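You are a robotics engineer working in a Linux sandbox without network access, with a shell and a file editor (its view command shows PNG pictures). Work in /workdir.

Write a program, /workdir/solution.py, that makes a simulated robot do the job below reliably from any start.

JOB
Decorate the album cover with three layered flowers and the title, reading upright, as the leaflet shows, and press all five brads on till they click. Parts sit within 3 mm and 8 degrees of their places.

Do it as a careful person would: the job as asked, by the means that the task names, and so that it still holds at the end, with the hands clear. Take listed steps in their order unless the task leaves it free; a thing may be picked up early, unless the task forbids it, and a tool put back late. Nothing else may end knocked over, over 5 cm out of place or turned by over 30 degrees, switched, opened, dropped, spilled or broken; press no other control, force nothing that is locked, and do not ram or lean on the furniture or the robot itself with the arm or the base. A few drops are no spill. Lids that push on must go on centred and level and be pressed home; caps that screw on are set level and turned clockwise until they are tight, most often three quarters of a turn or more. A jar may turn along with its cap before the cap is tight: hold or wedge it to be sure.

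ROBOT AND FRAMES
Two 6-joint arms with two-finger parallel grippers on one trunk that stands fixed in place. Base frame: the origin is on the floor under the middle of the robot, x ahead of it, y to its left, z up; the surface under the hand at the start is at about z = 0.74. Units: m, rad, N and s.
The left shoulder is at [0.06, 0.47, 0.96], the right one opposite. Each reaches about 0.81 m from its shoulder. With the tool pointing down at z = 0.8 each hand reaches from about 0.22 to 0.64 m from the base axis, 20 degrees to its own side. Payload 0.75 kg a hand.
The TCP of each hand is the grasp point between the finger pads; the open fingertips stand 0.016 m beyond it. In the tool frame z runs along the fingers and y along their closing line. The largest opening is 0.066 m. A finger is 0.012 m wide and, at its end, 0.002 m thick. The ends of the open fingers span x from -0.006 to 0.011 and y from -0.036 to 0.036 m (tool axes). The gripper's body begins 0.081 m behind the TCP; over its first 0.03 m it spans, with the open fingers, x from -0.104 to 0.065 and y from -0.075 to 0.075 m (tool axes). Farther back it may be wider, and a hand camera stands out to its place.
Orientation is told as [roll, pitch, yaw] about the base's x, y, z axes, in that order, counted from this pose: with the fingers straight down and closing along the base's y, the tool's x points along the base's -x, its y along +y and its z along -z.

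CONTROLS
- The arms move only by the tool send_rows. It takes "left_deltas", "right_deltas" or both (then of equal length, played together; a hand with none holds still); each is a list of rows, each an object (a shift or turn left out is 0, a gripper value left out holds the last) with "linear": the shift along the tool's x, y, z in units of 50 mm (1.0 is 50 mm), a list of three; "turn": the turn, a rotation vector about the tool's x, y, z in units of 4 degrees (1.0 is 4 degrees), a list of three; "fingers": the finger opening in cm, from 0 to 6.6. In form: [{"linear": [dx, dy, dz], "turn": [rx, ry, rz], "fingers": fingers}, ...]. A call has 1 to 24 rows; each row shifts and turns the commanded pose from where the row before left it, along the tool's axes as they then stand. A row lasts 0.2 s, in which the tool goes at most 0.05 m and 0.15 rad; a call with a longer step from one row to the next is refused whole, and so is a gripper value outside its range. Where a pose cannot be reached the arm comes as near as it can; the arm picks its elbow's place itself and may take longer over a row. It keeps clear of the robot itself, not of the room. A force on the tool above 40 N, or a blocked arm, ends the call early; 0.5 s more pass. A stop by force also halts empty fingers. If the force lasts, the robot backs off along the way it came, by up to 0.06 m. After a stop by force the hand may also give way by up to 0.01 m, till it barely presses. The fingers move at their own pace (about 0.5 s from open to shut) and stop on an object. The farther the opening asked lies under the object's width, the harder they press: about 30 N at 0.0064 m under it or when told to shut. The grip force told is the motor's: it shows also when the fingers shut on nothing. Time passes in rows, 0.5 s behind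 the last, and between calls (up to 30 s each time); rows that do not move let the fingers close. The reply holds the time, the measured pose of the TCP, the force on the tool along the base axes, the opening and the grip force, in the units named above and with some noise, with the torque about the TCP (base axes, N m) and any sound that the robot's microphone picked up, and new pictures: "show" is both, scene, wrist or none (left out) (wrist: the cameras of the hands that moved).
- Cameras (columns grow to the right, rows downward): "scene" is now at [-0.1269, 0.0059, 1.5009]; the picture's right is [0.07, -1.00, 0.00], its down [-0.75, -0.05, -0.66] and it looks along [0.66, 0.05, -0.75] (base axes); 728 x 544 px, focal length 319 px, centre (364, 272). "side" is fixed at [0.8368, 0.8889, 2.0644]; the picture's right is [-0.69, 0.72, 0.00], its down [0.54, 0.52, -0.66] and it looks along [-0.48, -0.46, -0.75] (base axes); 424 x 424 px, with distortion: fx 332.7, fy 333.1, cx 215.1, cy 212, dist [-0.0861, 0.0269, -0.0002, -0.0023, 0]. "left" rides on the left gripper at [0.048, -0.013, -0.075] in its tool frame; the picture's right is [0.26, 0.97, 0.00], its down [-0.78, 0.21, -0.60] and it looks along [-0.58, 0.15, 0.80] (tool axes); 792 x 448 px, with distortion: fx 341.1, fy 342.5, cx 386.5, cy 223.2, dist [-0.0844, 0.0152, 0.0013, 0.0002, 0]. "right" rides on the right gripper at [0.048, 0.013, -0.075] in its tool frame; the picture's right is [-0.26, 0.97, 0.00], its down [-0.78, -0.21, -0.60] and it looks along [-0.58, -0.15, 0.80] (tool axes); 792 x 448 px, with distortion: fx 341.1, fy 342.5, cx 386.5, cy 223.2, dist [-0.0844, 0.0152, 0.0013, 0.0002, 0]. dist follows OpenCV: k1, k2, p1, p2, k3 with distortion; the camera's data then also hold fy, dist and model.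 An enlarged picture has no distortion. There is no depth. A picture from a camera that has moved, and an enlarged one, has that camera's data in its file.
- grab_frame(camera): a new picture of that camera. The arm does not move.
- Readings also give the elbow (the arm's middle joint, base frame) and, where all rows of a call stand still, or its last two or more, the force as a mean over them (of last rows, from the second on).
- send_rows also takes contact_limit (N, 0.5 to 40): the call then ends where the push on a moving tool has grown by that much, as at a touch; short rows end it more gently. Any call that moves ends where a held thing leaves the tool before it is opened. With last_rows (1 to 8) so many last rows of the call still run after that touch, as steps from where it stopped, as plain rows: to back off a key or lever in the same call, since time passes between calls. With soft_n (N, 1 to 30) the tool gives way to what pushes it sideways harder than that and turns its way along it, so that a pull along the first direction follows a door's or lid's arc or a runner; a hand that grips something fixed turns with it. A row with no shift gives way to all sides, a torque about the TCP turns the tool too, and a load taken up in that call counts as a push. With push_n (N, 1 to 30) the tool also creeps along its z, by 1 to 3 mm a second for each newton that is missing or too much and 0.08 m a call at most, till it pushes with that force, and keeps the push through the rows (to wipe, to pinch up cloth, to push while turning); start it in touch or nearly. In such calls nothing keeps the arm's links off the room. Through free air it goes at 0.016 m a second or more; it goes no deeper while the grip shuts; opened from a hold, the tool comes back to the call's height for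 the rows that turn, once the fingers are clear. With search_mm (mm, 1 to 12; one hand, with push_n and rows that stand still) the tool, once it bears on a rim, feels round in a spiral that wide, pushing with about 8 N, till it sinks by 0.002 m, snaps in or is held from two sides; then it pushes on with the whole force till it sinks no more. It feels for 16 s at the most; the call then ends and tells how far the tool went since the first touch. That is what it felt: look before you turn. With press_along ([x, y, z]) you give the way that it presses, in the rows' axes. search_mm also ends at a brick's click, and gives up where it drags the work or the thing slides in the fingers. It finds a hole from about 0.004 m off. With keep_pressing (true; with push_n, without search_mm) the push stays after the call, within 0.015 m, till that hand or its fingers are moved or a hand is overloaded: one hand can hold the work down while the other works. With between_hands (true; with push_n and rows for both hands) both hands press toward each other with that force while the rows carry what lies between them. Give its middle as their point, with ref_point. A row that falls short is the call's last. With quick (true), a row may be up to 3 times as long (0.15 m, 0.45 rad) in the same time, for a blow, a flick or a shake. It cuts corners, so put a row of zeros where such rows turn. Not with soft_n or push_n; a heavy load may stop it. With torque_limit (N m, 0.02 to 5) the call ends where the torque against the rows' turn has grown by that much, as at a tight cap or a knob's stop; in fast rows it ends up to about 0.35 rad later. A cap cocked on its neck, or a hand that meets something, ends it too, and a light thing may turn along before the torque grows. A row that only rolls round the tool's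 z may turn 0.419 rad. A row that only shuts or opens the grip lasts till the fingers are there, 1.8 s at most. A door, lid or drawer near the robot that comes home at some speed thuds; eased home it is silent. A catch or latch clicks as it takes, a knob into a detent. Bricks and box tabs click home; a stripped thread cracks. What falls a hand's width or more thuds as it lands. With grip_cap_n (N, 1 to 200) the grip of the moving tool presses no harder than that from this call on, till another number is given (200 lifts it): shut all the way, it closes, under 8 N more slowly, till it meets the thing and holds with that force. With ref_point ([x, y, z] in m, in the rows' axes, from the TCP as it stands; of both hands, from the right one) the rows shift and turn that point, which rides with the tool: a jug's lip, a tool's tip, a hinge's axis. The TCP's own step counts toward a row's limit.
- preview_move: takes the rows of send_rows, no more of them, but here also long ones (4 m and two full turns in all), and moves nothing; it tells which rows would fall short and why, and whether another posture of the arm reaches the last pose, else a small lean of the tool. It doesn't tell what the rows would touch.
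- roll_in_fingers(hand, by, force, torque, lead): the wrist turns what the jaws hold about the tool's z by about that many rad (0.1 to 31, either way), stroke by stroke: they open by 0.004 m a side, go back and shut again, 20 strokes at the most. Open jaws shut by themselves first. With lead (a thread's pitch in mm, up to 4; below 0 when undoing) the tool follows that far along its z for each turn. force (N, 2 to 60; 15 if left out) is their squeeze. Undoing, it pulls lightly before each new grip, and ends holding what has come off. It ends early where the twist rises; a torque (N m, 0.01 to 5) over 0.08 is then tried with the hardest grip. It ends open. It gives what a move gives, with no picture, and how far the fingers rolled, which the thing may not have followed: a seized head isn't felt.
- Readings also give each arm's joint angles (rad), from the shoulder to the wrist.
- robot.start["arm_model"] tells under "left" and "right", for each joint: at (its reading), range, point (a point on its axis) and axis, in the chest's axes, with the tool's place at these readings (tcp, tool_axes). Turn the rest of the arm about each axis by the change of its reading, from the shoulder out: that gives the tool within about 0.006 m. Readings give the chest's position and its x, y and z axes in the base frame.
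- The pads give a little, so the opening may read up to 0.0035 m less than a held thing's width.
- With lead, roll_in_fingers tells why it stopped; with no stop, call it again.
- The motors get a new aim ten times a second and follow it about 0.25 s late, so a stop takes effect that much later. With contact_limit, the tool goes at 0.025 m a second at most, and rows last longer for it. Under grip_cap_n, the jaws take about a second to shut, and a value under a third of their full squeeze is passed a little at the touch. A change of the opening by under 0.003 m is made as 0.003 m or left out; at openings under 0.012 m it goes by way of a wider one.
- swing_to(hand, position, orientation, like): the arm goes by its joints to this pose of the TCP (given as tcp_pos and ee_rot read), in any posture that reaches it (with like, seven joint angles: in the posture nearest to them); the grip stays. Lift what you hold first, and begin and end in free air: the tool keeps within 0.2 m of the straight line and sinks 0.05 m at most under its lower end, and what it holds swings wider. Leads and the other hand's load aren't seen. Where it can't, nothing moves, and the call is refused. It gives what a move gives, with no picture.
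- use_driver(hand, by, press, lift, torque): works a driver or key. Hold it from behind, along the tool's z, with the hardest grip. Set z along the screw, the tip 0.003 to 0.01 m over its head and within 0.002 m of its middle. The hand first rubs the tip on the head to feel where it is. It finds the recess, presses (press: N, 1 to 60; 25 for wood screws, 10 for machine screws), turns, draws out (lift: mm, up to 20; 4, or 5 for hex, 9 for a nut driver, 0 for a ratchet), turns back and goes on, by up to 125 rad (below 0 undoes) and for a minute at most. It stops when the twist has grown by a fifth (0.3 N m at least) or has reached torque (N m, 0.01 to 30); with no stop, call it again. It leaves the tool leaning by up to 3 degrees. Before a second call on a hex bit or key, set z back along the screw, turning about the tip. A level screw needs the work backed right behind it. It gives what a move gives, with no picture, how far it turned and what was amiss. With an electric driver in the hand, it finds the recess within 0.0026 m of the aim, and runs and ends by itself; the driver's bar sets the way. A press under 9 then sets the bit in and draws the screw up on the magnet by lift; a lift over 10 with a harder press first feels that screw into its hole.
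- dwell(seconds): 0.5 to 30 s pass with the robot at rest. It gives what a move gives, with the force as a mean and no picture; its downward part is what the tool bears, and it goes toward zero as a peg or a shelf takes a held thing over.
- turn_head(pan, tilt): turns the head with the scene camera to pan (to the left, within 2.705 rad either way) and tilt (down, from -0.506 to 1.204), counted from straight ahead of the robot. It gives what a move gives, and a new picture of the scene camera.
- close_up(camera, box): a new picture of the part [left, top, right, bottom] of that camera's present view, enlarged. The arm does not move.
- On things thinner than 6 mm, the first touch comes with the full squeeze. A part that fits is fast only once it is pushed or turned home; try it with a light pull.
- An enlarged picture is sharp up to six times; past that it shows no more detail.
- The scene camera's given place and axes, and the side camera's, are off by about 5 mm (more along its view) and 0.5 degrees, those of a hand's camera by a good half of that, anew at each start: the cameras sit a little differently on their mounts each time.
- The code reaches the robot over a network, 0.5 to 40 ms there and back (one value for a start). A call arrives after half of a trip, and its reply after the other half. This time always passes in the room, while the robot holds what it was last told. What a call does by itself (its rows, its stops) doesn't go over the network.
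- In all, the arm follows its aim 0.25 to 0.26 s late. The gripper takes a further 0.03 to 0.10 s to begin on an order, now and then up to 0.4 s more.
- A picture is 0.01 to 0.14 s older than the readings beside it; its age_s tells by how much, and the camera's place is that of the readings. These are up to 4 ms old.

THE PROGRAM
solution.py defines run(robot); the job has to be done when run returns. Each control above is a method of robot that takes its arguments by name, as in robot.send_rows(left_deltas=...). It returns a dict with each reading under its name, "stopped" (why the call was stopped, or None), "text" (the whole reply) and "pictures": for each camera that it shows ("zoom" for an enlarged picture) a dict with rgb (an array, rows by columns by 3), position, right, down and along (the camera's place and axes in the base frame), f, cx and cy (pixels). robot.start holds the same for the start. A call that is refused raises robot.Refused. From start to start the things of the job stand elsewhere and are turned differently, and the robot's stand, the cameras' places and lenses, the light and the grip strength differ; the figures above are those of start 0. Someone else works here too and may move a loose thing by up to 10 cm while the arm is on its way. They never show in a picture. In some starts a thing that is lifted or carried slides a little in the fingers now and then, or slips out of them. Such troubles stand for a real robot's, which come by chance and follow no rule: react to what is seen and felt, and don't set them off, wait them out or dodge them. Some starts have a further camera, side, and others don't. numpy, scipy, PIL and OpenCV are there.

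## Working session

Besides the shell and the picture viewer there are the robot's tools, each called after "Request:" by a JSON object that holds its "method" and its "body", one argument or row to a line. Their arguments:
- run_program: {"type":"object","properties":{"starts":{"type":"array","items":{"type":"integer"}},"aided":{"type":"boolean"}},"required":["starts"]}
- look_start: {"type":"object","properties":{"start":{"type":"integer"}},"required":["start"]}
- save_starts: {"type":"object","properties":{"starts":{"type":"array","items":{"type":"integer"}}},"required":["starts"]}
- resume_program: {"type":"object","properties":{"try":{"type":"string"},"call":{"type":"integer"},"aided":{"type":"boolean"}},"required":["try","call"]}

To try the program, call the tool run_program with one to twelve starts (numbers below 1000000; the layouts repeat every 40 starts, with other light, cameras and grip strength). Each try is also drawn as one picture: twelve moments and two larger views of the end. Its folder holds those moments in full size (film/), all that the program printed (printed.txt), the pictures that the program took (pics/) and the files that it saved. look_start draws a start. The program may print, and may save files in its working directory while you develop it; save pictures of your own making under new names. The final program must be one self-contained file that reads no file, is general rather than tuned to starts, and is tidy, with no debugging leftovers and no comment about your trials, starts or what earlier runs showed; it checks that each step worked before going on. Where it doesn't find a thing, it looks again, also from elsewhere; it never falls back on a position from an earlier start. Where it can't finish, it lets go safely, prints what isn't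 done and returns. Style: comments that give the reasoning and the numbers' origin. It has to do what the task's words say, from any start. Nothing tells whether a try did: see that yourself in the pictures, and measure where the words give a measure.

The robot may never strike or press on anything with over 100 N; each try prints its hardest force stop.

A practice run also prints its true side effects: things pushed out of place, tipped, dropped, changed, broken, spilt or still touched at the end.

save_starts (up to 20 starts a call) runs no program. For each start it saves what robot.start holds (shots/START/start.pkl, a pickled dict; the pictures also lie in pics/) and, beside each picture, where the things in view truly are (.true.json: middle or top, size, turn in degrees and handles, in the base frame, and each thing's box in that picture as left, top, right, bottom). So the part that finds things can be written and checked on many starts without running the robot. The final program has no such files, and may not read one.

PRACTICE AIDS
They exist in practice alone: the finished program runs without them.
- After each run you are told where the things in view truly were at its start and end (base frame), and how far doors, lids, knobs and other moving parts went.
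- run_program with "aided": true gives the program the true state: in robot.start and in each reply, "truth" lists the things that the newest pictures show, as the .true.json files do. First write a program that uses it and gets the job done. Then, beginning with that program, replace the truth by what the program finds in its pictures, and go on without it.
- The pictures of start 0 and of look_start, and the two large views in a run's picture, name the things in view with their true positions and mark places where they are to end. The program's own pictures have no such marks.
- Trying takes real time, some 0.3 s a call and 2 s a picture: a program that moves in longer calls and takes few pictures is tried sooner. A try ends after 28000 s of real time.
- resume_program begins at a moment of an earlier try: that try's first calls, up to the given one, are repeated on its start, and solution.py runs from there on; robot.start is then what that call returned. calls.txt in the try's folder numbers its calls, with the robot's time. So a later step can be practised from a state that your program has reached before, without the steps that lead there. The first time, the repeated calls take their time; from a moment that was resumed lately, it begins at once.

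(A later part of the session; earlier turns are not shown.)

View /workdir/view/a.png

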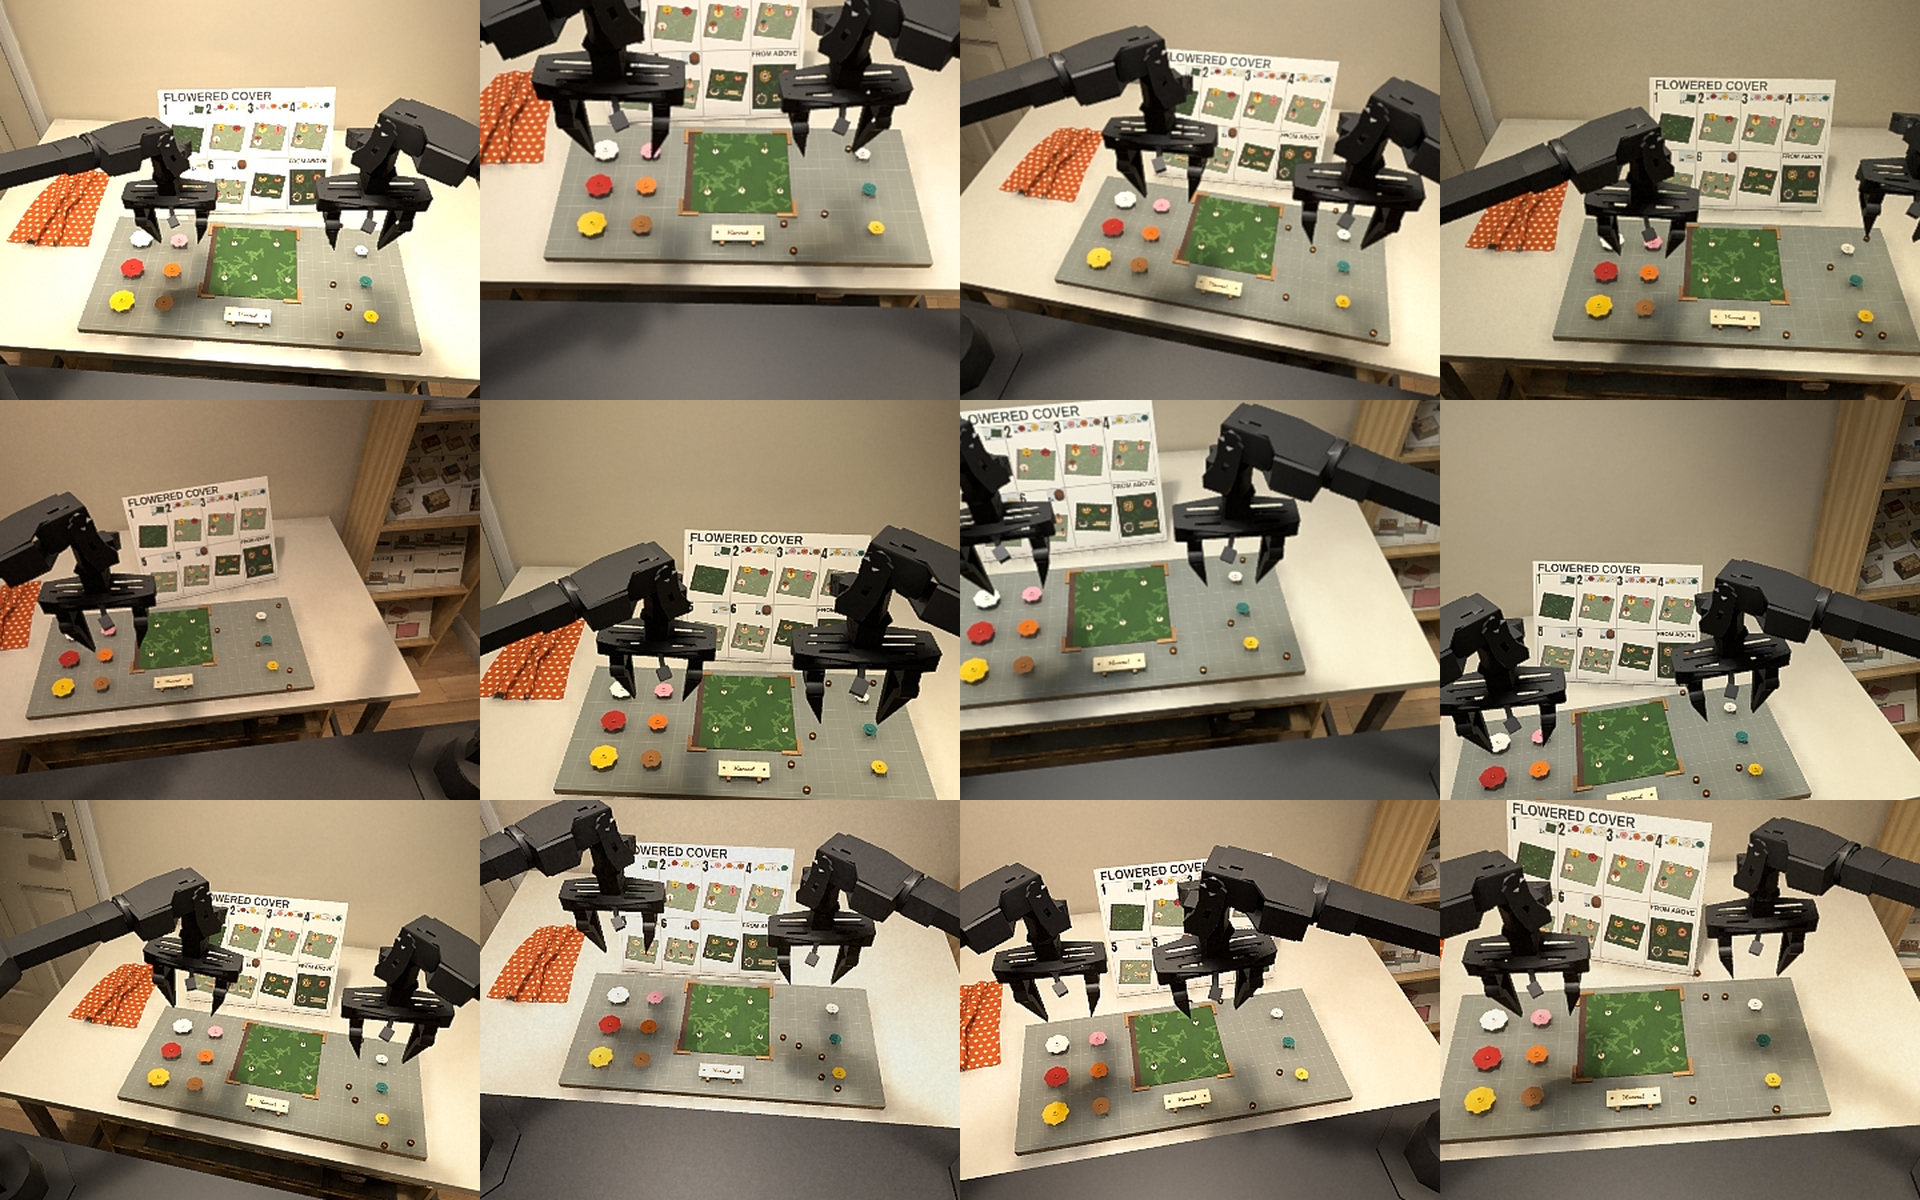

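```bash
cd /workdir; cat > solution.py <<'E'
import numpy as np, pickle
from scipy.spatial.transform import Rotation as Rot
from PIL import Image
R0=np.diag([-1.,1,-1])
def rotm(rpy): return Rot.from_euler('xyz',rpy).as_matrix()@R0
def proj(pic,p):
    d=np.array(p)-pic['position']
    return np.array([pic['cx']+pic['f']*(d@pic['right'])/(d@pic['along']),pic['cy']+pic['f']*(d@pic['down'])/(d@pic['along'])])
def run(robot):
    s=robot.start
    print([a for a in dir(robot) if not a.startswith('_')])
    print(s.get('truth'))
    r=robot.send_rows(left_deltas=[{'linear':[0.3,0.8,0]}]*6,right_deltas=[{'linear':[0.,-0.9,0]}]*6,show='both')
    print(r['text'])
    print({k:v for k,v in r.items() if k not in('text','pictures','truth')})
    pic=r['pictures']['scene']
    def cu(name,box):
        q=robot.close_up(camera='scene',box=[int(b) for b in box])
        print(name,q['text'],{k:(v if k!='rgb' else v.shape) for k,v in q['pictures']['zoom'].items()})
        print(q.get('truth'))
        Image.fromarray(q['pictures']['zoom']['rgb']).save(name+'.png')
    cu('leaf',[295,140,445,250])
    cu('leaf1',[298,142,372,200])
    cu('leaf2',[366,142,440,200])
    cu('leaf3',[298,192,372,250])
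    cu('leaf4',[366,192,440,250])
    cu('cover',[320,245,430,330])
    cu('left',[240,240,350,330])
    cu('right',[400,235,510,345])
E
```

```text
(no output)
```

Request:
{"method": "run_program", "body": {
  "starts": [0],
  "aided": true
}}

```text
start 0: the program ran to its end; ended at 4 s after 9 calls; force stops 0; side effects: none; picture: runs/003_start0/film.png
truly, at the start (base frame, m): large paper rosette middle [0.545, 0.295, 0.772], turned -90.0 degrees; large paper rosette middle [0.365, 0.295, 0.772], turned -90.0 degrees; large paper rosette middle [0.455, 0.295, 0.772], turned -90.0 degrees; medium paper rosette middle [0.365, 0.205, 0.772], turned -90.0 degrees; medium paper rosette middle [0.455, 0.205, 0.772], turned -90.0 degrees; medium paper rosette middle [0.545, 0.205, 0.772], turned -90.0 degrees; small paper rosette middle [0.455, -0.22, 0.772], turned -90.0 degrees; small paper rosette middle [0.545, -0.22, 0.772], turned -90.0 degrees; small paper rosette middle [0.365, -0.22, 0.772], turned -90.0 degrees; title plate middle [0.35, 0.03, 0.77], turned -90.0 degrees; copper brad middle [0.448, -0.151, 0.763], turned 9.0 degrees; copper brad middle [0.649, -0.185, 0.745], turned 51.0 degrees; copper brad middle [0.323, -0.156, 0.763], turned -159.0 degrees; copper brad middle [0.392, -0.179, 0.763], turned 116.0 degrees; copper brad middle [0.577, -0.156, 0.763], turned -54.0 degrees; cover project board middle [0.465, 0.03, 0.757], turned -90.0 degrees
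truly, at the end (base frame, m): large paper rosette middle [0.545, 0.295, 0.772], turned -90.0 degrees; large paper rosette middle [0.365, 0.295, 0.772], turned -90.0 degrees; large paper rosette middle [0.455, 0.295, 0.772], turned -90.0 degrees; medium paper rosette middle [0.365, 0.205, 0.772], turned -90.0 degrees; medium paper rosette middle [0.455, 0.205, 0.772], turned -90.0 degrees; medium paper rosette middle [0.545, 0.205, 0.772], turned -90.0 degrees; small paper rosette middle [0.455, -0.22, 0.772], turned -90.0 degrees; small paper rosette middle [0.545, -0.22, 0.772], turned -90.0 degrees; small paper rosette middle [0.365, -0.22, 0.772], turned -90.0 degrees; title plate middle [0.35, 0.03, 0.77], turned -90.0 degrees; copper brad middle [0.448, -0.151, 0.763], turned 9.0 degrees; copper brad middle [0.649, -0.185, 0.745], turned 51.0 degrees; copper brad middle [0.323, -0.156, 0.763], turned -159.0 degrees; copper brad middle [0.392, -0.179, 0.763], turned 116.0 degrees; copper brad middle [0.577, -0.156, 0.763], turned -54.0 degrees
and cy of its own {'position': array([-0.1269,  0.0059,  1.5009]), 'right': array([ 0.0725, -0.9974,  0.    ]), 'down': array([-0.7514, -0.0546, -0.6576]), 'along': array([ 0.6559,  0.0477, -0.7534]), 'f': 1578.3, 'cx': -86.0, 'cy': 183.0, 'age_s': 0.023, 'rgb': (544, 728, 3)}
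[{'name': 'large paper rosette', 'centre': [0.545, 0.295, 0.772], 'size': [0.052, 0.049, 0.005], 'yaw': -90.0, 'tilt': 0, 'foot_top_z': [0.77, 0.775]}, {'name': 'large paper rosette', 'centre': [0.365, 0.295, 0.772], 'size': [0.052, 0.049, 0.005], 'yaw': -90.0, 'tilt': 0, 'foot_top_z': [0.77, 0.775]}, {'name': 'large paper rosette', 'centre': [0.455, 0.295, 0.772], 'size': [0.052, 0.049, 0.005], 'yaw': -90.0, 'tilt': 0, 'foot_top_z': [0.77, 0.775]}, {'name': 'medium paper rosette', 'centre': [0.365, 0.205, 0.772], 'size': [0.039, 0.037, 0.005], 'yaw': -90.0, 'tilt': 0, 'foot_top_z': [0.77, 0.775]}, {'name': 'medium paper rosette', 'centre': [0.455, 0.205, 0.772], 'size': [0.039, 0.037, 0.005], 'yaw': -90.0, 'tilt': 0, 'foot_top_z': [0.77, 0.775]}, {'name': 'medium paper rosette', 'centre': [0.545, 0.205, 0.772], 'size': [0.039, 0.037, 0.005], 'yaw': -90.0, 'tilt': 0, 'foot_top_z': [0.77, 0.775]}, {'name': 'small paper rosette', 'centre': [0.455, -0.22, 0.772], 'size': [0.028, 0.026, 0.005], 'yaw': -90.0, 'tilt': 0, 'foot_top_z': [0.77, 0.775]}, {'name': 'small paper rosette', 'centre': [0.545, -0.22, 0.772], 'size': [0.028, 0.026, 0.005], 'yaw': -90.0, 'tilt': 0, 'foot_top_z': [0.77, 0.775]}, {'name': 'small paper rosette', 'centre': [0.365, -0.22, 0.772], 'size': [0.028, 0.026, 0.005], 'yaw': -90.0, 'tilt': 0, 'foot_top_z': [0.77, 0.775]}, {'name': 'title plate', 'centre': [0.35, 0.03, 0.77], 'size': [0.094, 0.032, 0.004], 'yaw': -90.0, 'tilt': 0, 'foot_top_z': [0.768, 0.772]}, {'name': 'copper brad', 'centre': [0.448, -0.151, 0.763], 'size': [0.014, 0.014, 0.01], 'yaw': 9.0, 'tilt': 0, 'foot_top_z': [0.758, 0.768]}, {'name': 'copper brad', 'centre': [0.649, -0.185, 0.745], 'size': [0.014, 0.014, 0.01], 'yaw': 51.0, 'tilt': 180, 'foot_top_z': [0.74, 0.75]}, {'name': 'copper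 brad', 'centre': [0.323, -0.156, 0.763], 'size': [0.014, 0.014, 0.01], 'yaw': -159.0, 'tilt': 0, 'foot_top_z': [0.758, 0.768]}, {'name': 'copper brad', 'centre': [0.392, -0.179, 0.763], 'size': [0.014, 0.014, 0.01], 'yaw': 116.0, 'tilt': 0, 'foot_top_z': [0.758, 0.768]}, {'name': 'copper brad', 'centre': [0.577, -0.156, 0.763], 'size': [0.014, 0.014, 0.01], 'yaw': -54.0, 'tilt': 0, 'foot_top_z': [0.758, 0.768]}]
```

```bash
cd /workdir; ls -R runs/003_start0; cut -c1-600 runs/003_start0/printed.txt | head -40; cat runs/003_start0/calls.txt
```

```text
runs/003_start0:
calls.txt
cover.png
film
film.png
leaf.png
leaf1.png
leaf2.png
leaf3.png
leaf4.png
left.png
pics
printed.txt
right.png
solution.py

runs/003_start0/film:
00_0s.png
01_0s.png
02_0s.png
03_2s.png
04_2s.png
05_2s.png
06_2s.png
07_2s.png
08_2s.png
09_4s.png
10_4s.png
11_4s.png

runs/003_start0/pics:
000_left.json
000_left.png
000_right.json
000_right.png
000_scene.json
000_scene.png
000_side.json
000_side.png
001_left.json
001_left.png
001_right.json
001_right.png
001_scene.json
001_scene.png
002_zoom.json
002_zoom.png
003_zoom.json
003_zoom.png
004_zoom.json
004_zoom.png
005_zoom.json
005_zoom.png
006_zoom.json
006_zoom.png
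007_zoom.json
007_zoom.png
008_zoom.json
008_zoom.png
009_zoom.json
009_zoom.png
['Refused', 'start']
[{'name': 'large paper rosette', 'centre': [0.545, 0.295, 0.772], 'size': [0.052, 0.049, 0.005], 'yaw': -90.0, 'tilt': 0, 'foot_top_z': [0.77, 0.775]}, {'name': 'large paper rosette', 'centre': [0.365, 0.295, 0.772], 'size': [0.052, 0.049, 0.005], 'yaw': -90.0, 'tilt': 0, 'foot_top_z': [0.77, 0.775]}, {'name': 'large paper rosette', 'centre': [0.455, 0.295, 0.772], 'size': [0.052, 0.049, 0.005], 'yaw': -90.0, 'tilt': 0, 'foot_top_z': [0.77, 0.775]}, {'name': 'medium paper rosette', 'centre': [0.365, 0.205, 0.772], 'size': [0.039, 0.037, 0.005], 'yaw': -90.0, 'tilt': 0, 'foot_top_z': [0.77, 0.7
time_s: 1.8
left_tcp_pos: [0.3004, 0.3983, 0.9665]
left_ee_rot: [0.003, 0.007, -0.005]
left_force: [4.4, -1.0, 0.0]
left_wrist_torque: [-0.01, -0.11, -0.01]
left_width: 0.0661
left_gripper_force: 0.0
left_joint angles: [0.291, -0.297, 0.0, 2.201, 0.0, 1.248, 0.284]
left_elbow: [0.0299, 0.4789, 1.2642]
right_tcp_pos: [0.3277, -0.4112, 1.0379]
right_ee_rot: [0.0, 0.016, 0.003]
right_force: [4.4, 1.3, 0.6]
right_wrist_torque: [0.03, -0.07, -0.03]
right_width: 0.0661
right_gripper_force: 0.1
right_joint angles: [0.213, -0.267, 0.0, 1.929, 0.003, 1.496, 0.208]
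right_elbow: [0.039, -0.4751, 1.2652]
left joints allow a turn about the tool's z of: [3.316, -2.793]
right joints allow a turn about the tool's z of: [2.793, -3.142]
chest position: [0.0002, -0.0, 0.9599]
chest axes: [[1.0, 0.0, 0.0], [0.0, 1.0, 0.0], [0.0, 0.0, 1.0]]
head pan, tilt: [0.073, 0.853]
{'stopped': None, 'time_s': 1.8, 'left_tcp_pos': [0.3004, 0.3983, 0.9665], 'left_ee_rot': [0.003, 0.007, -0.005], 'left_force': [4.4, -1.0, 0.0], 'left_wrist_torque': [-0.01, -0.11, -0.01], 'left_width': 0.0661, 'left_gripper_force': 0.0, 'left_joint angles': [0.291, -0.297, 0.0, 2.201, 0.0, 1.248, 0.284], 'left_elbow': [0.0299, 0.4789, 1.2642], 'right_tcp_pos': [0.3277, -0.4112, 1.0379], 'right_ee_rot': [0.0, 0.016, 0.003], 'right_force': [4.4, 1.3, 0.6], 'right_wrist_torque': [0.03, -0.07, -0.03], 'right_width': 0.0661, 'right_gripper_force': 0.1, 'right_joint angles': [0.213, -0.267, 0.0, 1
leaf 4.85 times; it has an f, cx and cy of its own {'position': array([-0.1269,  0.0058,  1.5009]), 'right': array([ 0.0725, -0.9974,  0.    ]), 'down': array([-0.7514, -0.0546, -0.6576]), 'along': array([ 0.6559,  0.0477, -0.7534]), 'f': 1548.9, 'cx': 334.9, 'cy': 645.7, 'age_s': 0.042, 'rgb': (544, 728, 3)}
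[{'name': 'large paper rosette', 'centre': [0.545, 0.295, 0.772], 'size': [0.052, 0.049, 0.005], 'yaw': -90.0, 'tilt': 0, 'foot_top_z': [0.77, 0.775]}, {'name': 'large paper rosette', 'centre': [0.365, 0.295, 0.772], 'size': [0.052, 0.049, 0.005], 'yaw': -90.0, 'tilt': 0, 'foot_top_z': [0.77, 0.775]}, {'name': 'large paper rosette', 'centre': [0.455, 0.295, 0.772], 'size': [0.052, 0.049, 0.005], 'yaw': -90.0, 'tilt': 0, 'foot_top_z': [0.77, 0.775]}, {'name': 'medium paper rosette', 'centre': [0.365, 0.205, 0.772], 'size': [0.039, 0.037, 0.005], 'yaw': -90.0, 'tilt': 0, 'foot_top_z': [0.77, 0.7
leaf1 9.38 times; it has an f, cx and cy of its own {'position': array([-0.1269,  0.0058,  1.5009]), 'right': array([ 0.0725, -0.9974,  0.    ]), 'down': array([-0.7514, -0.0546, -0.6576]), 'along': array([ 0.6559,  0.0477, -0.7534]), 'f': 2993.4, 'cx': 636.0, 'cy': 1219.3, 'age_s': 0.05, 'rgb': (544, 728, 3)}
[{'name': 'large paper rosette', 'centre': [0.545, 0.295, 0.772], 'size': [0.052, 0.049, 0.005], 'yaw': -90.0, 'tilt': 0, 'foot_top_z': [0.77, 0.775]}, {'name': 'large paper rosette', 'centre': [0.365, 0.295, 0.772], 'size': [0.052, 0.049, 0.005], 'yaw': -90.0, 'tilt': 0, 'foot_top_z': [0.77, 0.775]}, {'name': 'large paper rosette', 'centre': [0.455, 0.295, 0.772], 'size': [0.052, 0.049, 0.005], 'yaw': -90.0, 'tilt': 0, 'foot_top_z': [0.77, 0.775]}, {'name': 'medium paper rosette', 'centre': [0.365, 0.205, 0.772], 'size': [0.039, 0.037, 0.005], 'yaw': -90.0, 'tilt': 0, 'foot_top_z': [0.77, 0.7
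leaf2 9.38 times; it has an f, cx and cy of its own {'position': array([-0.1269,  0.0058,  1.5009]), 'right': array([ 0.0725, -0.9974,  0.    ]), 'down': array([-0.7514, -0.0546, -0.6576]), 'along': array([ 0.6559,  0.0477, -0.7534]), 'f': 2993.4, 'cx': -1.8, 'cy': 1219.3, 'age_s': 0.047, 'rgb': (544, 728, 3)}
[{'name': 'large paper rosette', 'centre': [0.545, 0.295, 0.772], 'size': [0.052, 0.049, 0.005], 'yaw': -90.0, 'tilt': 0, 'foot_top_z': [0.77, 0.775]}, {'name': 'large paper rosette', 'centre': [0.365, 0.295, 0.772], 'size': [0.052, 0.049, 0.005], 'yaw': -90.0, 'tilt': 0, 'foot_top_z': [0.77, 0.775]}, {'name': 'large paper rosette', 'centre': [0.455, 0.295, 0.772], 'size': [0.052, 0.049, 0.005], 'yaw': -90.0, 'tilt': 0, 'foot_top_z': [0.77, 0.775]}, {'name': 'medium paper rosette', 'centre': [0.365, 0.205, 0.772], 'size': [0.039, 0.037, 0.005], 'yaw': -90.0, 'tilt': 0, 'foot_top_z': [0.77, 0.7
leaf3 9.38 times; it has an f, cx and cy of its own {'position': array([-0.1269,  0.0059,  1.5009]), 'right': array([ 0.0725, -0.9974,  0.    ]), 'down': array([-0.7514, -0.0546, -0.6576]), 'along': array([ 0.6559,  0.0477, -0.7534]), 'f': 2993.4, 'cx': 636.0, 'cy': 750.3, 'age_s': 0.041, 'rgb': (544, 728, 3)}
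[{'name': 'large paper rosette', 'centre': [0.545, 0.295, 0.772], 'size': [0.052, 0.049, 0.005], 'yaw': -90.0, 'tilt': 0, 'foot_top_z': [0.77, 0.775]}, {'name': 'large paper rosette', 'centre': [0.365, 0.295, 0.772], 'size': [0.052, 0.049, 0.005], 'yaw': -90.0, 'tilt': 0, 'foot_top_z': [0.77, 0.775]}, {'name': 'large paper rosette', 'centre': [0.455, 0.295, 0.772], 'size': [0.052, 0.049, 0.005], 'yaw': -90.0, 'tilt': 0, 'foot_top_z': [0.77, 0.775]}, {'name': 'medium paper rosette', 'centre': [0.365, 0.205, 0.772], 'size': [0.039, 0.037, 0.005], 'yaw': -90.0, 'tilt': 0, 'foot_top_z': [0.77, 0.7
leaf4 9.38 times; it has an f, cx and cy of its own {'position': array([-0.1269,  0.0059,  1.5009]), 'right': array([ 0.0725, -0.9974,  0.    ]), 'down': array([-0.7514, -0.0546, -0.6576]), 'along': array([ 0.6559,  0.0477, -0.7534]), 'f': 2993.4, 'cx': -1.8, 'cy': 750.3, 'age_s': 0.038, 'rgb': (544, 728, 3)}
[{'name': 'large paper rosette', 'centre': [0.545, 0.295, 0.772], 'size': [0.052, 0.049, 0.005], 'yaw': -90.0, 'tilt': 0, 'foot_top_z': [0.77, 0.775]}, {'name': 'large paper rosette', 'centre': [0.365, 0.295, 0.772], 'size': [0.052, 0.049, 0.005], 'yaw': -90.0, 'tilt': 0, 'foot_top_z': [0.77, 0.775]}, {'name': 'large paper rosette', 'centre': [0.455, 0.295, 0.772], 'size': [0.052, 0.049, 0.005], 'yaw': -90.0, 'tilt': 0, 'foot_top_z': [0.77, 0.775]}, {'name': 'medium paper rosette', 'centre': [0.365, 0.205, 0.772], 'size': [0.039, 0.037, 0.005], 'yaw': -90.0, 'tilt': 0, 'foot_top_z': [0.77, 0.7
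cover 6.40 times; it has an f, cx and cy of its own {'position': array([-0.1269,  0.0059,  1.5009]), 'right': array([ 0.0725, -0.9974,  0.    ]), 'down': array([-0.7514, -0.0546, -0.6576]), 'along': array([ 0.6559,  0.0477, -0.7534]), 'f': 2042.6, 'cx': 293.6, 'cy': 172.8, 'age_s': 0.055, 'rgb': (544, 728, 3)}
[{'name': 'large paper rosette', 'centre': [0.545, 0.295, 0.772], 'size': [0.052, 0.049, 0.005], 'yaw': -90.0, 'tilt': 0, 'foot_top_z': [0.77, 0.775]}, {'name': 'large paper rosette', 'centre': [0.365, 0.295, 0.772], 'size': [0.052, 0.049, 0.005], 'yaw': -90.0, 'tilt': 0, 'foot_top_z': [0.77, 0.775]}, {'name': 'large paper rosette', 'centre': [0.455, 0.295, 0.772], 'size': [0.052, 0.049, 0.005], 'yaw': -90.0, 'tilt': 0, 'foot_top_z': [0.77, 0.775]}, {'name': 'medium paper rosette', 'centre': [0.365, 0.205, 0.772], 'size': [0.039, 0.037, 0.005], 'yaw': -90.0, 'tilt': 0, 'foot_top_z': [0.77, 0.7
left 6.04 times; it has an f, cx and cy of its own {'position': array([-0.1269,  0.0059,  1.5009]), 'right': array([ 0.0725, -0.9974,  0.    ]), 'down': array([-0.7514, -0.0546, -0.6576]), 'along': array([ 0.6559,  0.0477, -0.7534]), 'f': 1929.1, 'cx': 781.1, 'cy': 193.4, 'age_s': 0.029, 'rgb': (544, 728, 3)}
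[{'name': 'large paper rosette', 'centre': [0.545, 0.295, 0.772], 'size': [0.052, 0.049, 0.005], 'yaw': -90.0, 'tilt': 0, 'foot_top_z': [0.77, 0.775]}, {'name': 'large paper rosette', 'centre': [0.365, 0.295, 0.772], 'size': [0.052, 0.049, 0.005], 'yaw': -90.0, 'tilt': 0, 'foot_top_z': [0.77, 0.775]}, {'name': 'large paper rosette', 'centre': [0.455, 0.295, 0.772], 'size': [0.052, 0.049, 0.005], 'yaw': -90.0, 'tilt': 0, 'foot_top_z': [0.77, 0.775]}, {'name': 'medium paper rosette', 'centre': [0.365, 0.205, 0.772], 'size': [0.039, 0.037, 0.005], 'yaw': -90.0, 'tilt': 0, 'foot_top_z': [0.77, 0.7
right 4.94 times; it has an f, cx and cy of its own {'position': array([-0.1269,  0.0059,  1.5009]), 'right': array([ 0.0725, -0.9974,  0.    ]), 'down': array([-0.7514, -0.0546, -0.6576]), 'along': array([ 0.6559,  0.0477, -0.7534]), 'f': 1578.3, 'cx': -86.0, 'cy': 183.0, 'age_s': 0.023, 'rgb': (544, 728, 3)}
1 1.8 s send_rows
2 1.9 s close_up
3 2.1 s close_up
4 2.4 s close_up
5 2.6 s close_up
6 2.8 s close_up
7 3.1 s close_up
8 3.3 s close_up
9 3.6 s close_up
```

View /workdir/runs/003_start0/film.png

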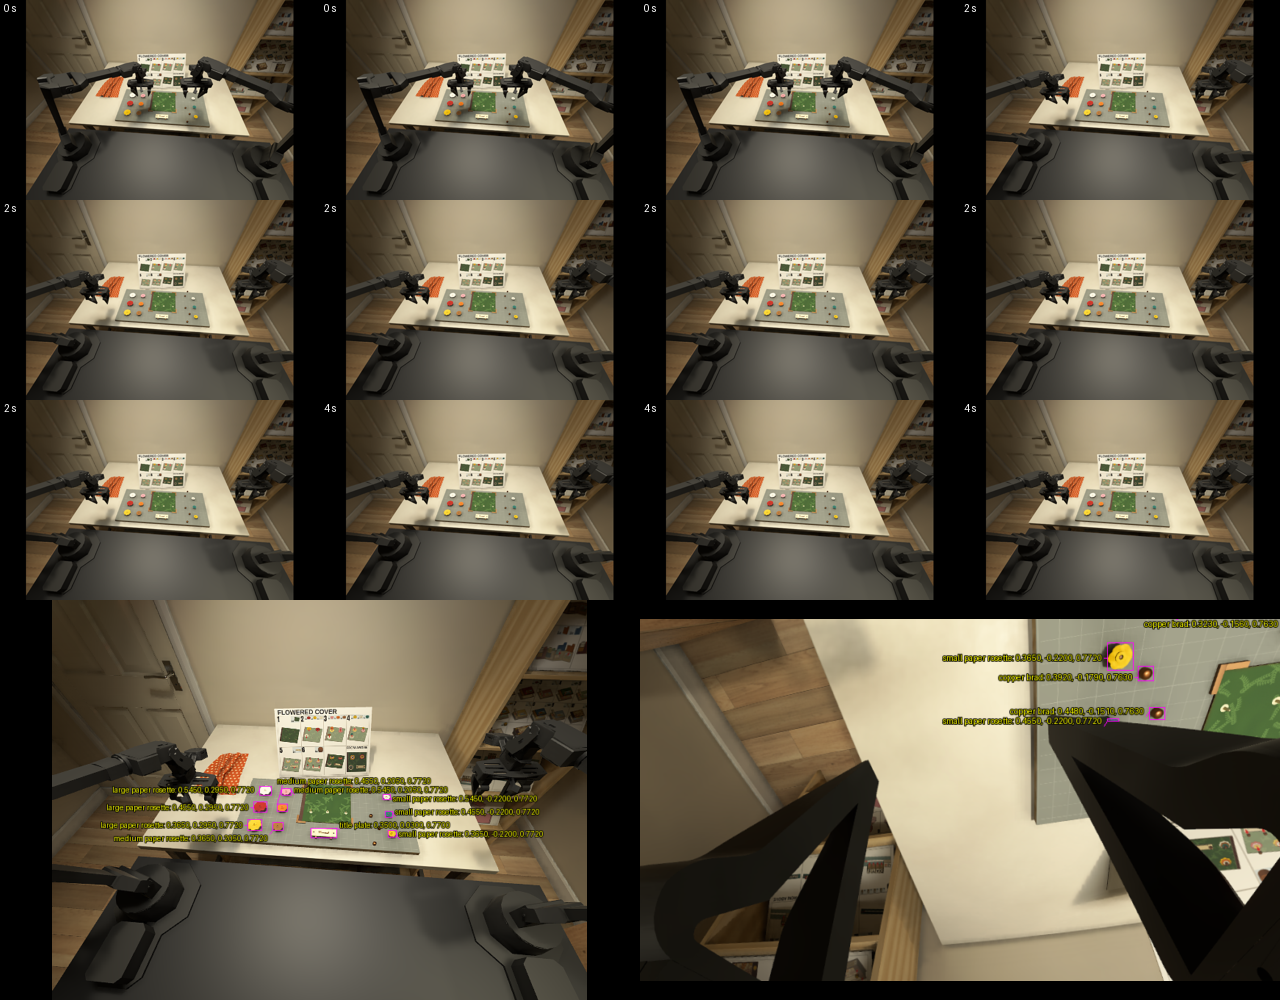

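```bash
cd /workdir; cat > dev/tile.py <<'E'
import sys
from PIL import Image
def tile(files,out,cols=2,scale=1.0):
    ims=[Image.open(f).convert('RGB') if isinstance(f,str) else Image.fromarray(f) for f in files]
    ims=[i.resize((int(i.width*scale),int(i.height*scale)),Image.LANCZOS) for i in ims]
    w=max(i.width for i in ims);h=max(i.height for i in ims)
    W=Image.new('RGB',(cols*w,((len(ims)+cols-1)//cols)*h))
    for k,i in enumerate(ims): W.paste(i,((k%cols)*w,(k//cols)*h))
    W.save(out)
if __name__=='__main__':
    tile(sys.argv[4:],sys.argv[1],int(sys.argv[2]),float(sys.argv[3]))
E
R=runs/003_start0; python3 dev/tile.py view/a.png 2 1 $R/leaf1.png $R/leaf2.png $R/leaf3.png $R/leaf4.png;  python3 dev/tile.py view/b.png 2 1 $R/leaf.png $R/cover.png $R/left.png $R/right.png
```

```text
(no output)
```

View /workdir/view/a.png

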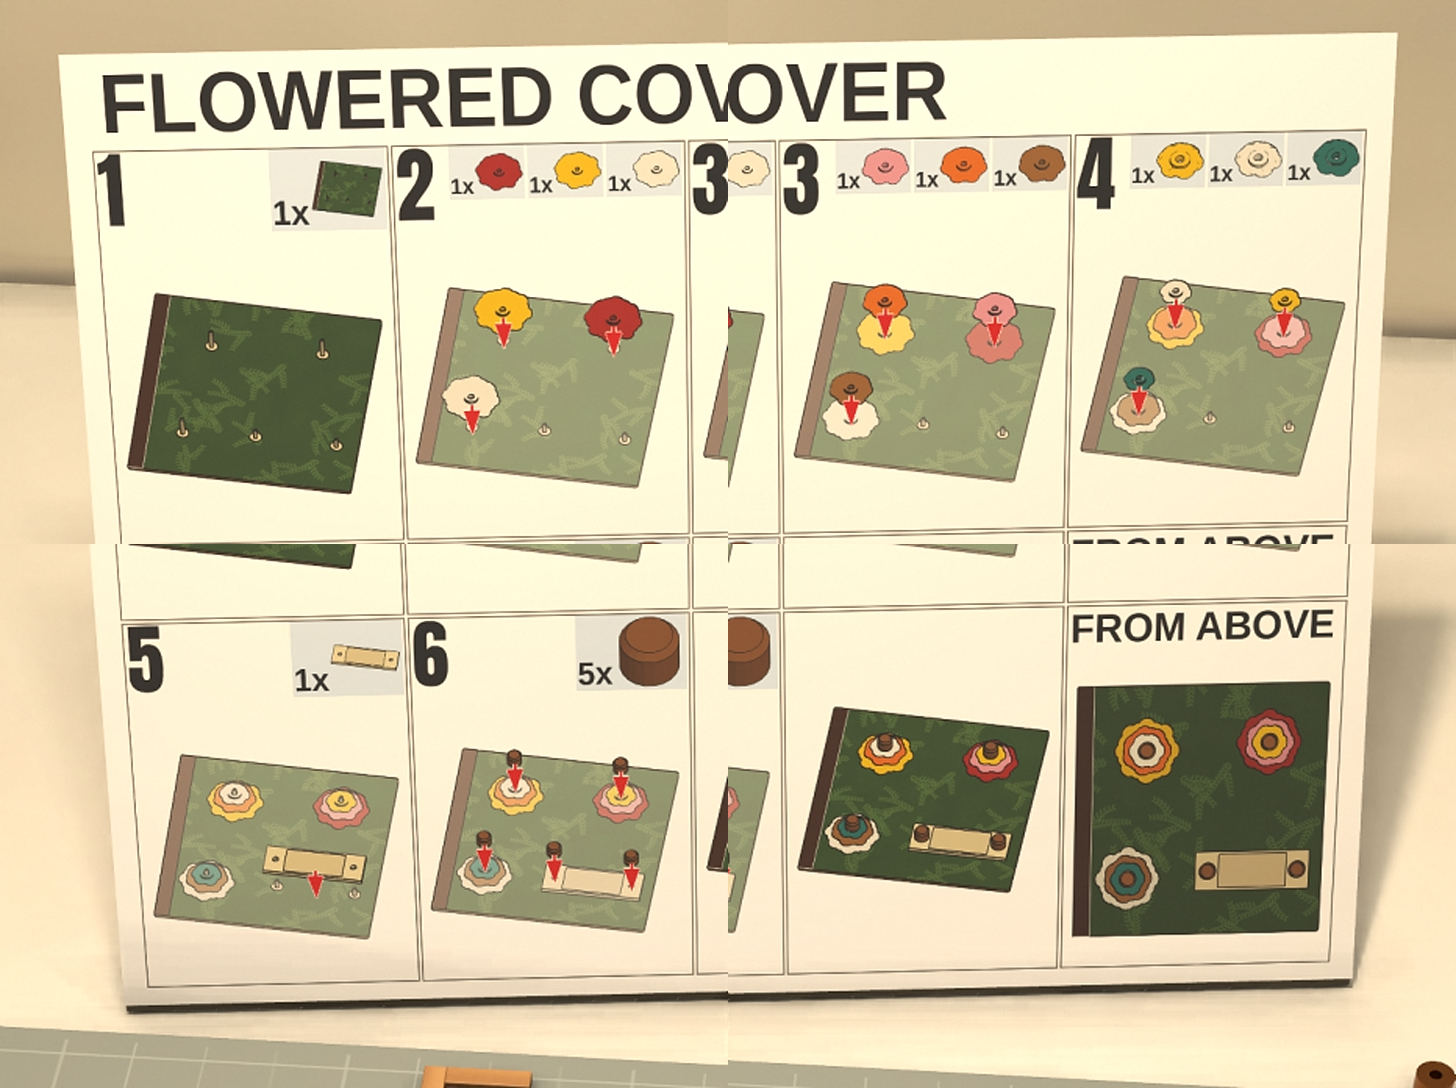

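View /workdir/view/b.png

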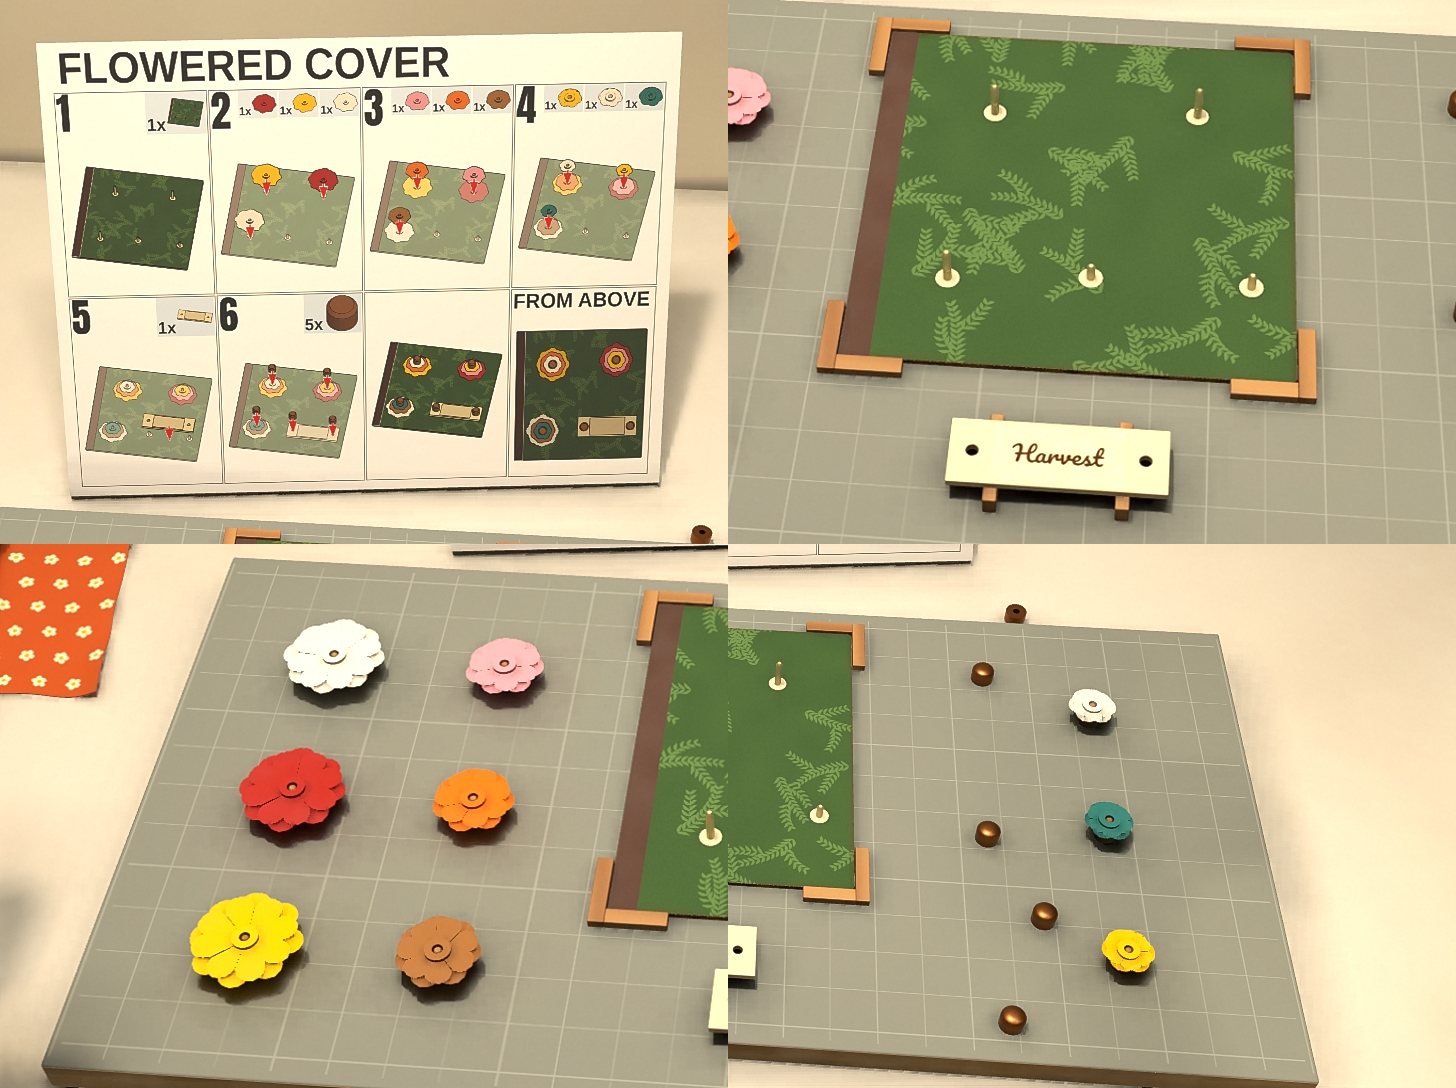

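```bash
cd /workdir; cat > dev/lib0.py <<'E'
import numpy as np, pickle, time
from scipy.spatial.transform import Rotation as Rot
from PIL import Image
R0=np.diag([-1.,1,-1])
def rotm(rpy): return Rot.from_euler('xyz',rpy).as_matrix()@R0
def Rx(a): c,s=np.cos(a),np.sin(a); return np.array([[1,0,0],[0,c,-s],[0,s,c]])
def Ry(a): c,s=np.cos(a),np.sin(a); return np.array([[c,0,s],[0,1,0],[-s,0,c]])
def Rz(a): c,s=np.cos(a),np.sin(a); return np.array([[c,-s,0],[s,c,0],[0,0,1]])
C=np.array([[0,0,1.],[0,1,0],[-1,0,0]])
SG={'left':-1,'right':1}
L1,L2,L3,E0=0.30585,0.3,0.19974,1.3748
def fk(h,q):
    s=SG[h]; A=Rz(s*q[0]); p=np.array([0.0602,-s*0.47,0.9599])+A@Ry(q[1]-E0)@[L1,0,0]
    A=A@Ry(q[1]+q[2]-np.pi/2); p=p+A@[L2,0,0]
    A=A@Rx(s*q[3])@Ry(q[4])@Rx(s*q[5])
    return p+A@[L3,0,0],A@C
def ik(h,p,R):
    s=SG[h]; w=p-R[:,2]*L3-np.array([0.0602,-s*0.47,0.9599])
    a=np.arctan2(w[1],w[0]); r=np.hypot(w[0],w[1]); d=np.linalg.norm(w)
    if d>L1+L2: return None
    bend=np.arccos((d*d-L1*L1-L2*L2)/(2*L1*L2))
    el=np.arctan2(w[2],r)+np.arctan2(L2*np.sin(bend),L1+L2*np.cos(bend))
    q1=E0-el; pitch=bend-el; q2=pitch+np.pi/2-q1
    M=(Rz(a)@Ry(pitch)).T@R@C.T
    return np.array([s*a,q1,q2,s*np.arctan2(M[1,0],-M[2,0]),np.arccos(M[0,0]),s*np.arctan2(M[0,1],M[0,2])])
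def ori(head,tilt,top=True):
    R=Rz(np.radians(head))@Ry(-np.radians(tilt))@R0
    return R@Rz(np.pi) if top else R
class Bot:
    def __init__(s,robot):
        s.r=robot; s.last=robot.start; s.log=[]
        s.cmd={h:s.pose(h) for h in SG}
    def pose(s,h): return np.array(s.last[h+'_tcp_pos']),rotm(s.last[h+'_ee_rot'])
    def q(s,h): return np.delete(np.array(s.last[h+'_joint angles']),2)
    def rec(s,tag,r):
        d={k:v for k,v in r.items() if k not in('arm_model',)}; d['tag']=tag; d['cmd']=dict(s.cmd); d['state']={k:v for k,v in s.last.items() if k not in('pictures','text','arm_model')}
        s.log.append(d); return r
    def rows(s,h,poses,fingers=None,tag='move',**kw):
        out=[]
        for p,R in poses:
            p0,Rc=s.cmd[h]
            row={'linear':(Rc.T@(p-p0)/0.05).tolist(),'turn':(Rot.from_matrix(Rc.T@R).as_rotvec()/np.radians(4)).tolist()}
            if fingers is not None: row['fingers']=fingers*100
            out.append(row); s.cmd[h]=(np.array(p),R)
        for i in range(0,len(out),24):
            s.last=s.r.send_rows(**{h+'_deltas':out[i:i+24]},**kw); s.rec(tag,s.last)
            if s.last['stopped']: print('STOP',s.last['stopped'])
        return s.last
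    def line(s,h,p,R=None,step=0.04,hold=0,**kw):
        p0,Ra=s.cmd[h]; R=Ra if R is None else R; p=np.array(p,float)
        v=Rot.from_matrix(Ra.T@R).as_rotvec()
        n=int(max(1,np.ceil(np.linalg.norm(p-p0)/step),np.ceil(np.linalg.norm(v)/0.14)))
        return s.rows(h,[(p0+(p-p0)*k/n,Ra@Rot.from_rotvec(v*k/n).as_matrix()) for k in list(range(1,n+1))+[n]*hold],**kw)
    def joint(s,h,p,R,**kw):
        qa=ik(h,*s.cmd[h]); qb=ik(h,np.array(p,float),R)
        print(h,'goal q',qb.round(2))
        n=2
        while True:
            P=[fk(h,qa+(qb-qa)*k/n) for k in range(n+1)]
            if all(np.linalg.norm(a[0]-b[0])<0.045 and Rot.from_matrix(a[1].T@b[1]).magnitude()<0.145 for a,b in zip(P,P[1:])): break
            n+=1
        return s.rows(h,P[1:],**kw)
    def grab(s,cam,tag=''): return s.rec(tag,s.r.grab_frame(camera=cam))['pictures'][cam]
    def zoom(s,cam,box,tag=''): return s.rec(tag,s.r.close_up(camera=cam,box=[int(round(b)) for b in box]))['pictures']['zoom']
    def err(s,h):
        p,R=s.pose(h); pc,Rc=s.cmd[h]
        return ((p-pc)*1000).round(1),np.degrees(Rot.from_matrix(R@Rc.T).as_rotvec()).round(2),((ik(h,p,R)-ik(h,pc,Rc))*1000).round(1),s.last[h+'_force']
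    def save(s): pickle.dump(s.log,open('log.pkl','wb'))
def proj(pic,p):
    d=np.array(p)-pic['position']
    return np.array([pic['cx']+pic['f']*(d@pic['right'])/(d@pic['along']),pic['cy']+pic['f']*(d@pic['down'])/(d@pic['along'])])
np.set_printoptions(suppress=True,linewidth=200)
E
cat dev/lib0.py > solution.py; cat >> solution.py <<'E'
def run(robot):
    b=Bot(robot); t0=time.time()
    for h in SG: print(h,fk(h,b.q(h))[0]-b.pose(h)[0],ik(h,*b.pose(h))-b.q(h))
    B=np.array([0.465,0.03,0])
    b.joint('left',[0.3,0.4,0.95],ori(0,10))
    b.joint('right',[0.3,-0.4,0.95],ori(0,10))
    b.grab('scene','scene')
    pic=b.log[-1]['pictures']['scene']
    for y in (0.23,0,-0.23):
        for x in (-0.07,0.07):
            c=proj(pic,B+[x,y,0.76]); b.zoom('scene',[c[0]-60,c[1]-45,c[0]+60,c[1]+45],'map')
    h='left'
    b.joint(h,B+[0.089,0.044,0.87],ori(-20,32)); print(b.err(h))
    b.line(h,B+[0.089,0.044,0.82]); print(b.err(h))
    b.grab(h,'a')
    c=proj(pic,B+[0.05,0.06,0.86]); b.zoom('scene',[c[0]-80,c[1]-60,c[0]+80,c[1]+60],'hand')
    sp=robot.start['pictures']['side']; c=proj(sp,B+[0.05,0.06,0.86]); b.zoom('side',[c[0]-50,c[1]-50,c[0]+50,c[1]+50],'hand')
    b.line(h,b.cmd[h][0]); print('zero',b.err(h))
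    b.last=robot.dwell(seconds=3); print('dwell',b.err(h)); b.grab(h,'a')
    for ax in range(3):
        for d in [1]*6+[-1]*10+[1]*4:
            v=np.zeros(3); v[ax]=d*0.0015
            b.line(h,b.cmd[h][0]+v); print(ax,d,b.pose(h)[0],*b.err(h))
            b.grab(h,'step')
    b.save(); print(time.time()-t0)
E
```

```text
(no output)
```

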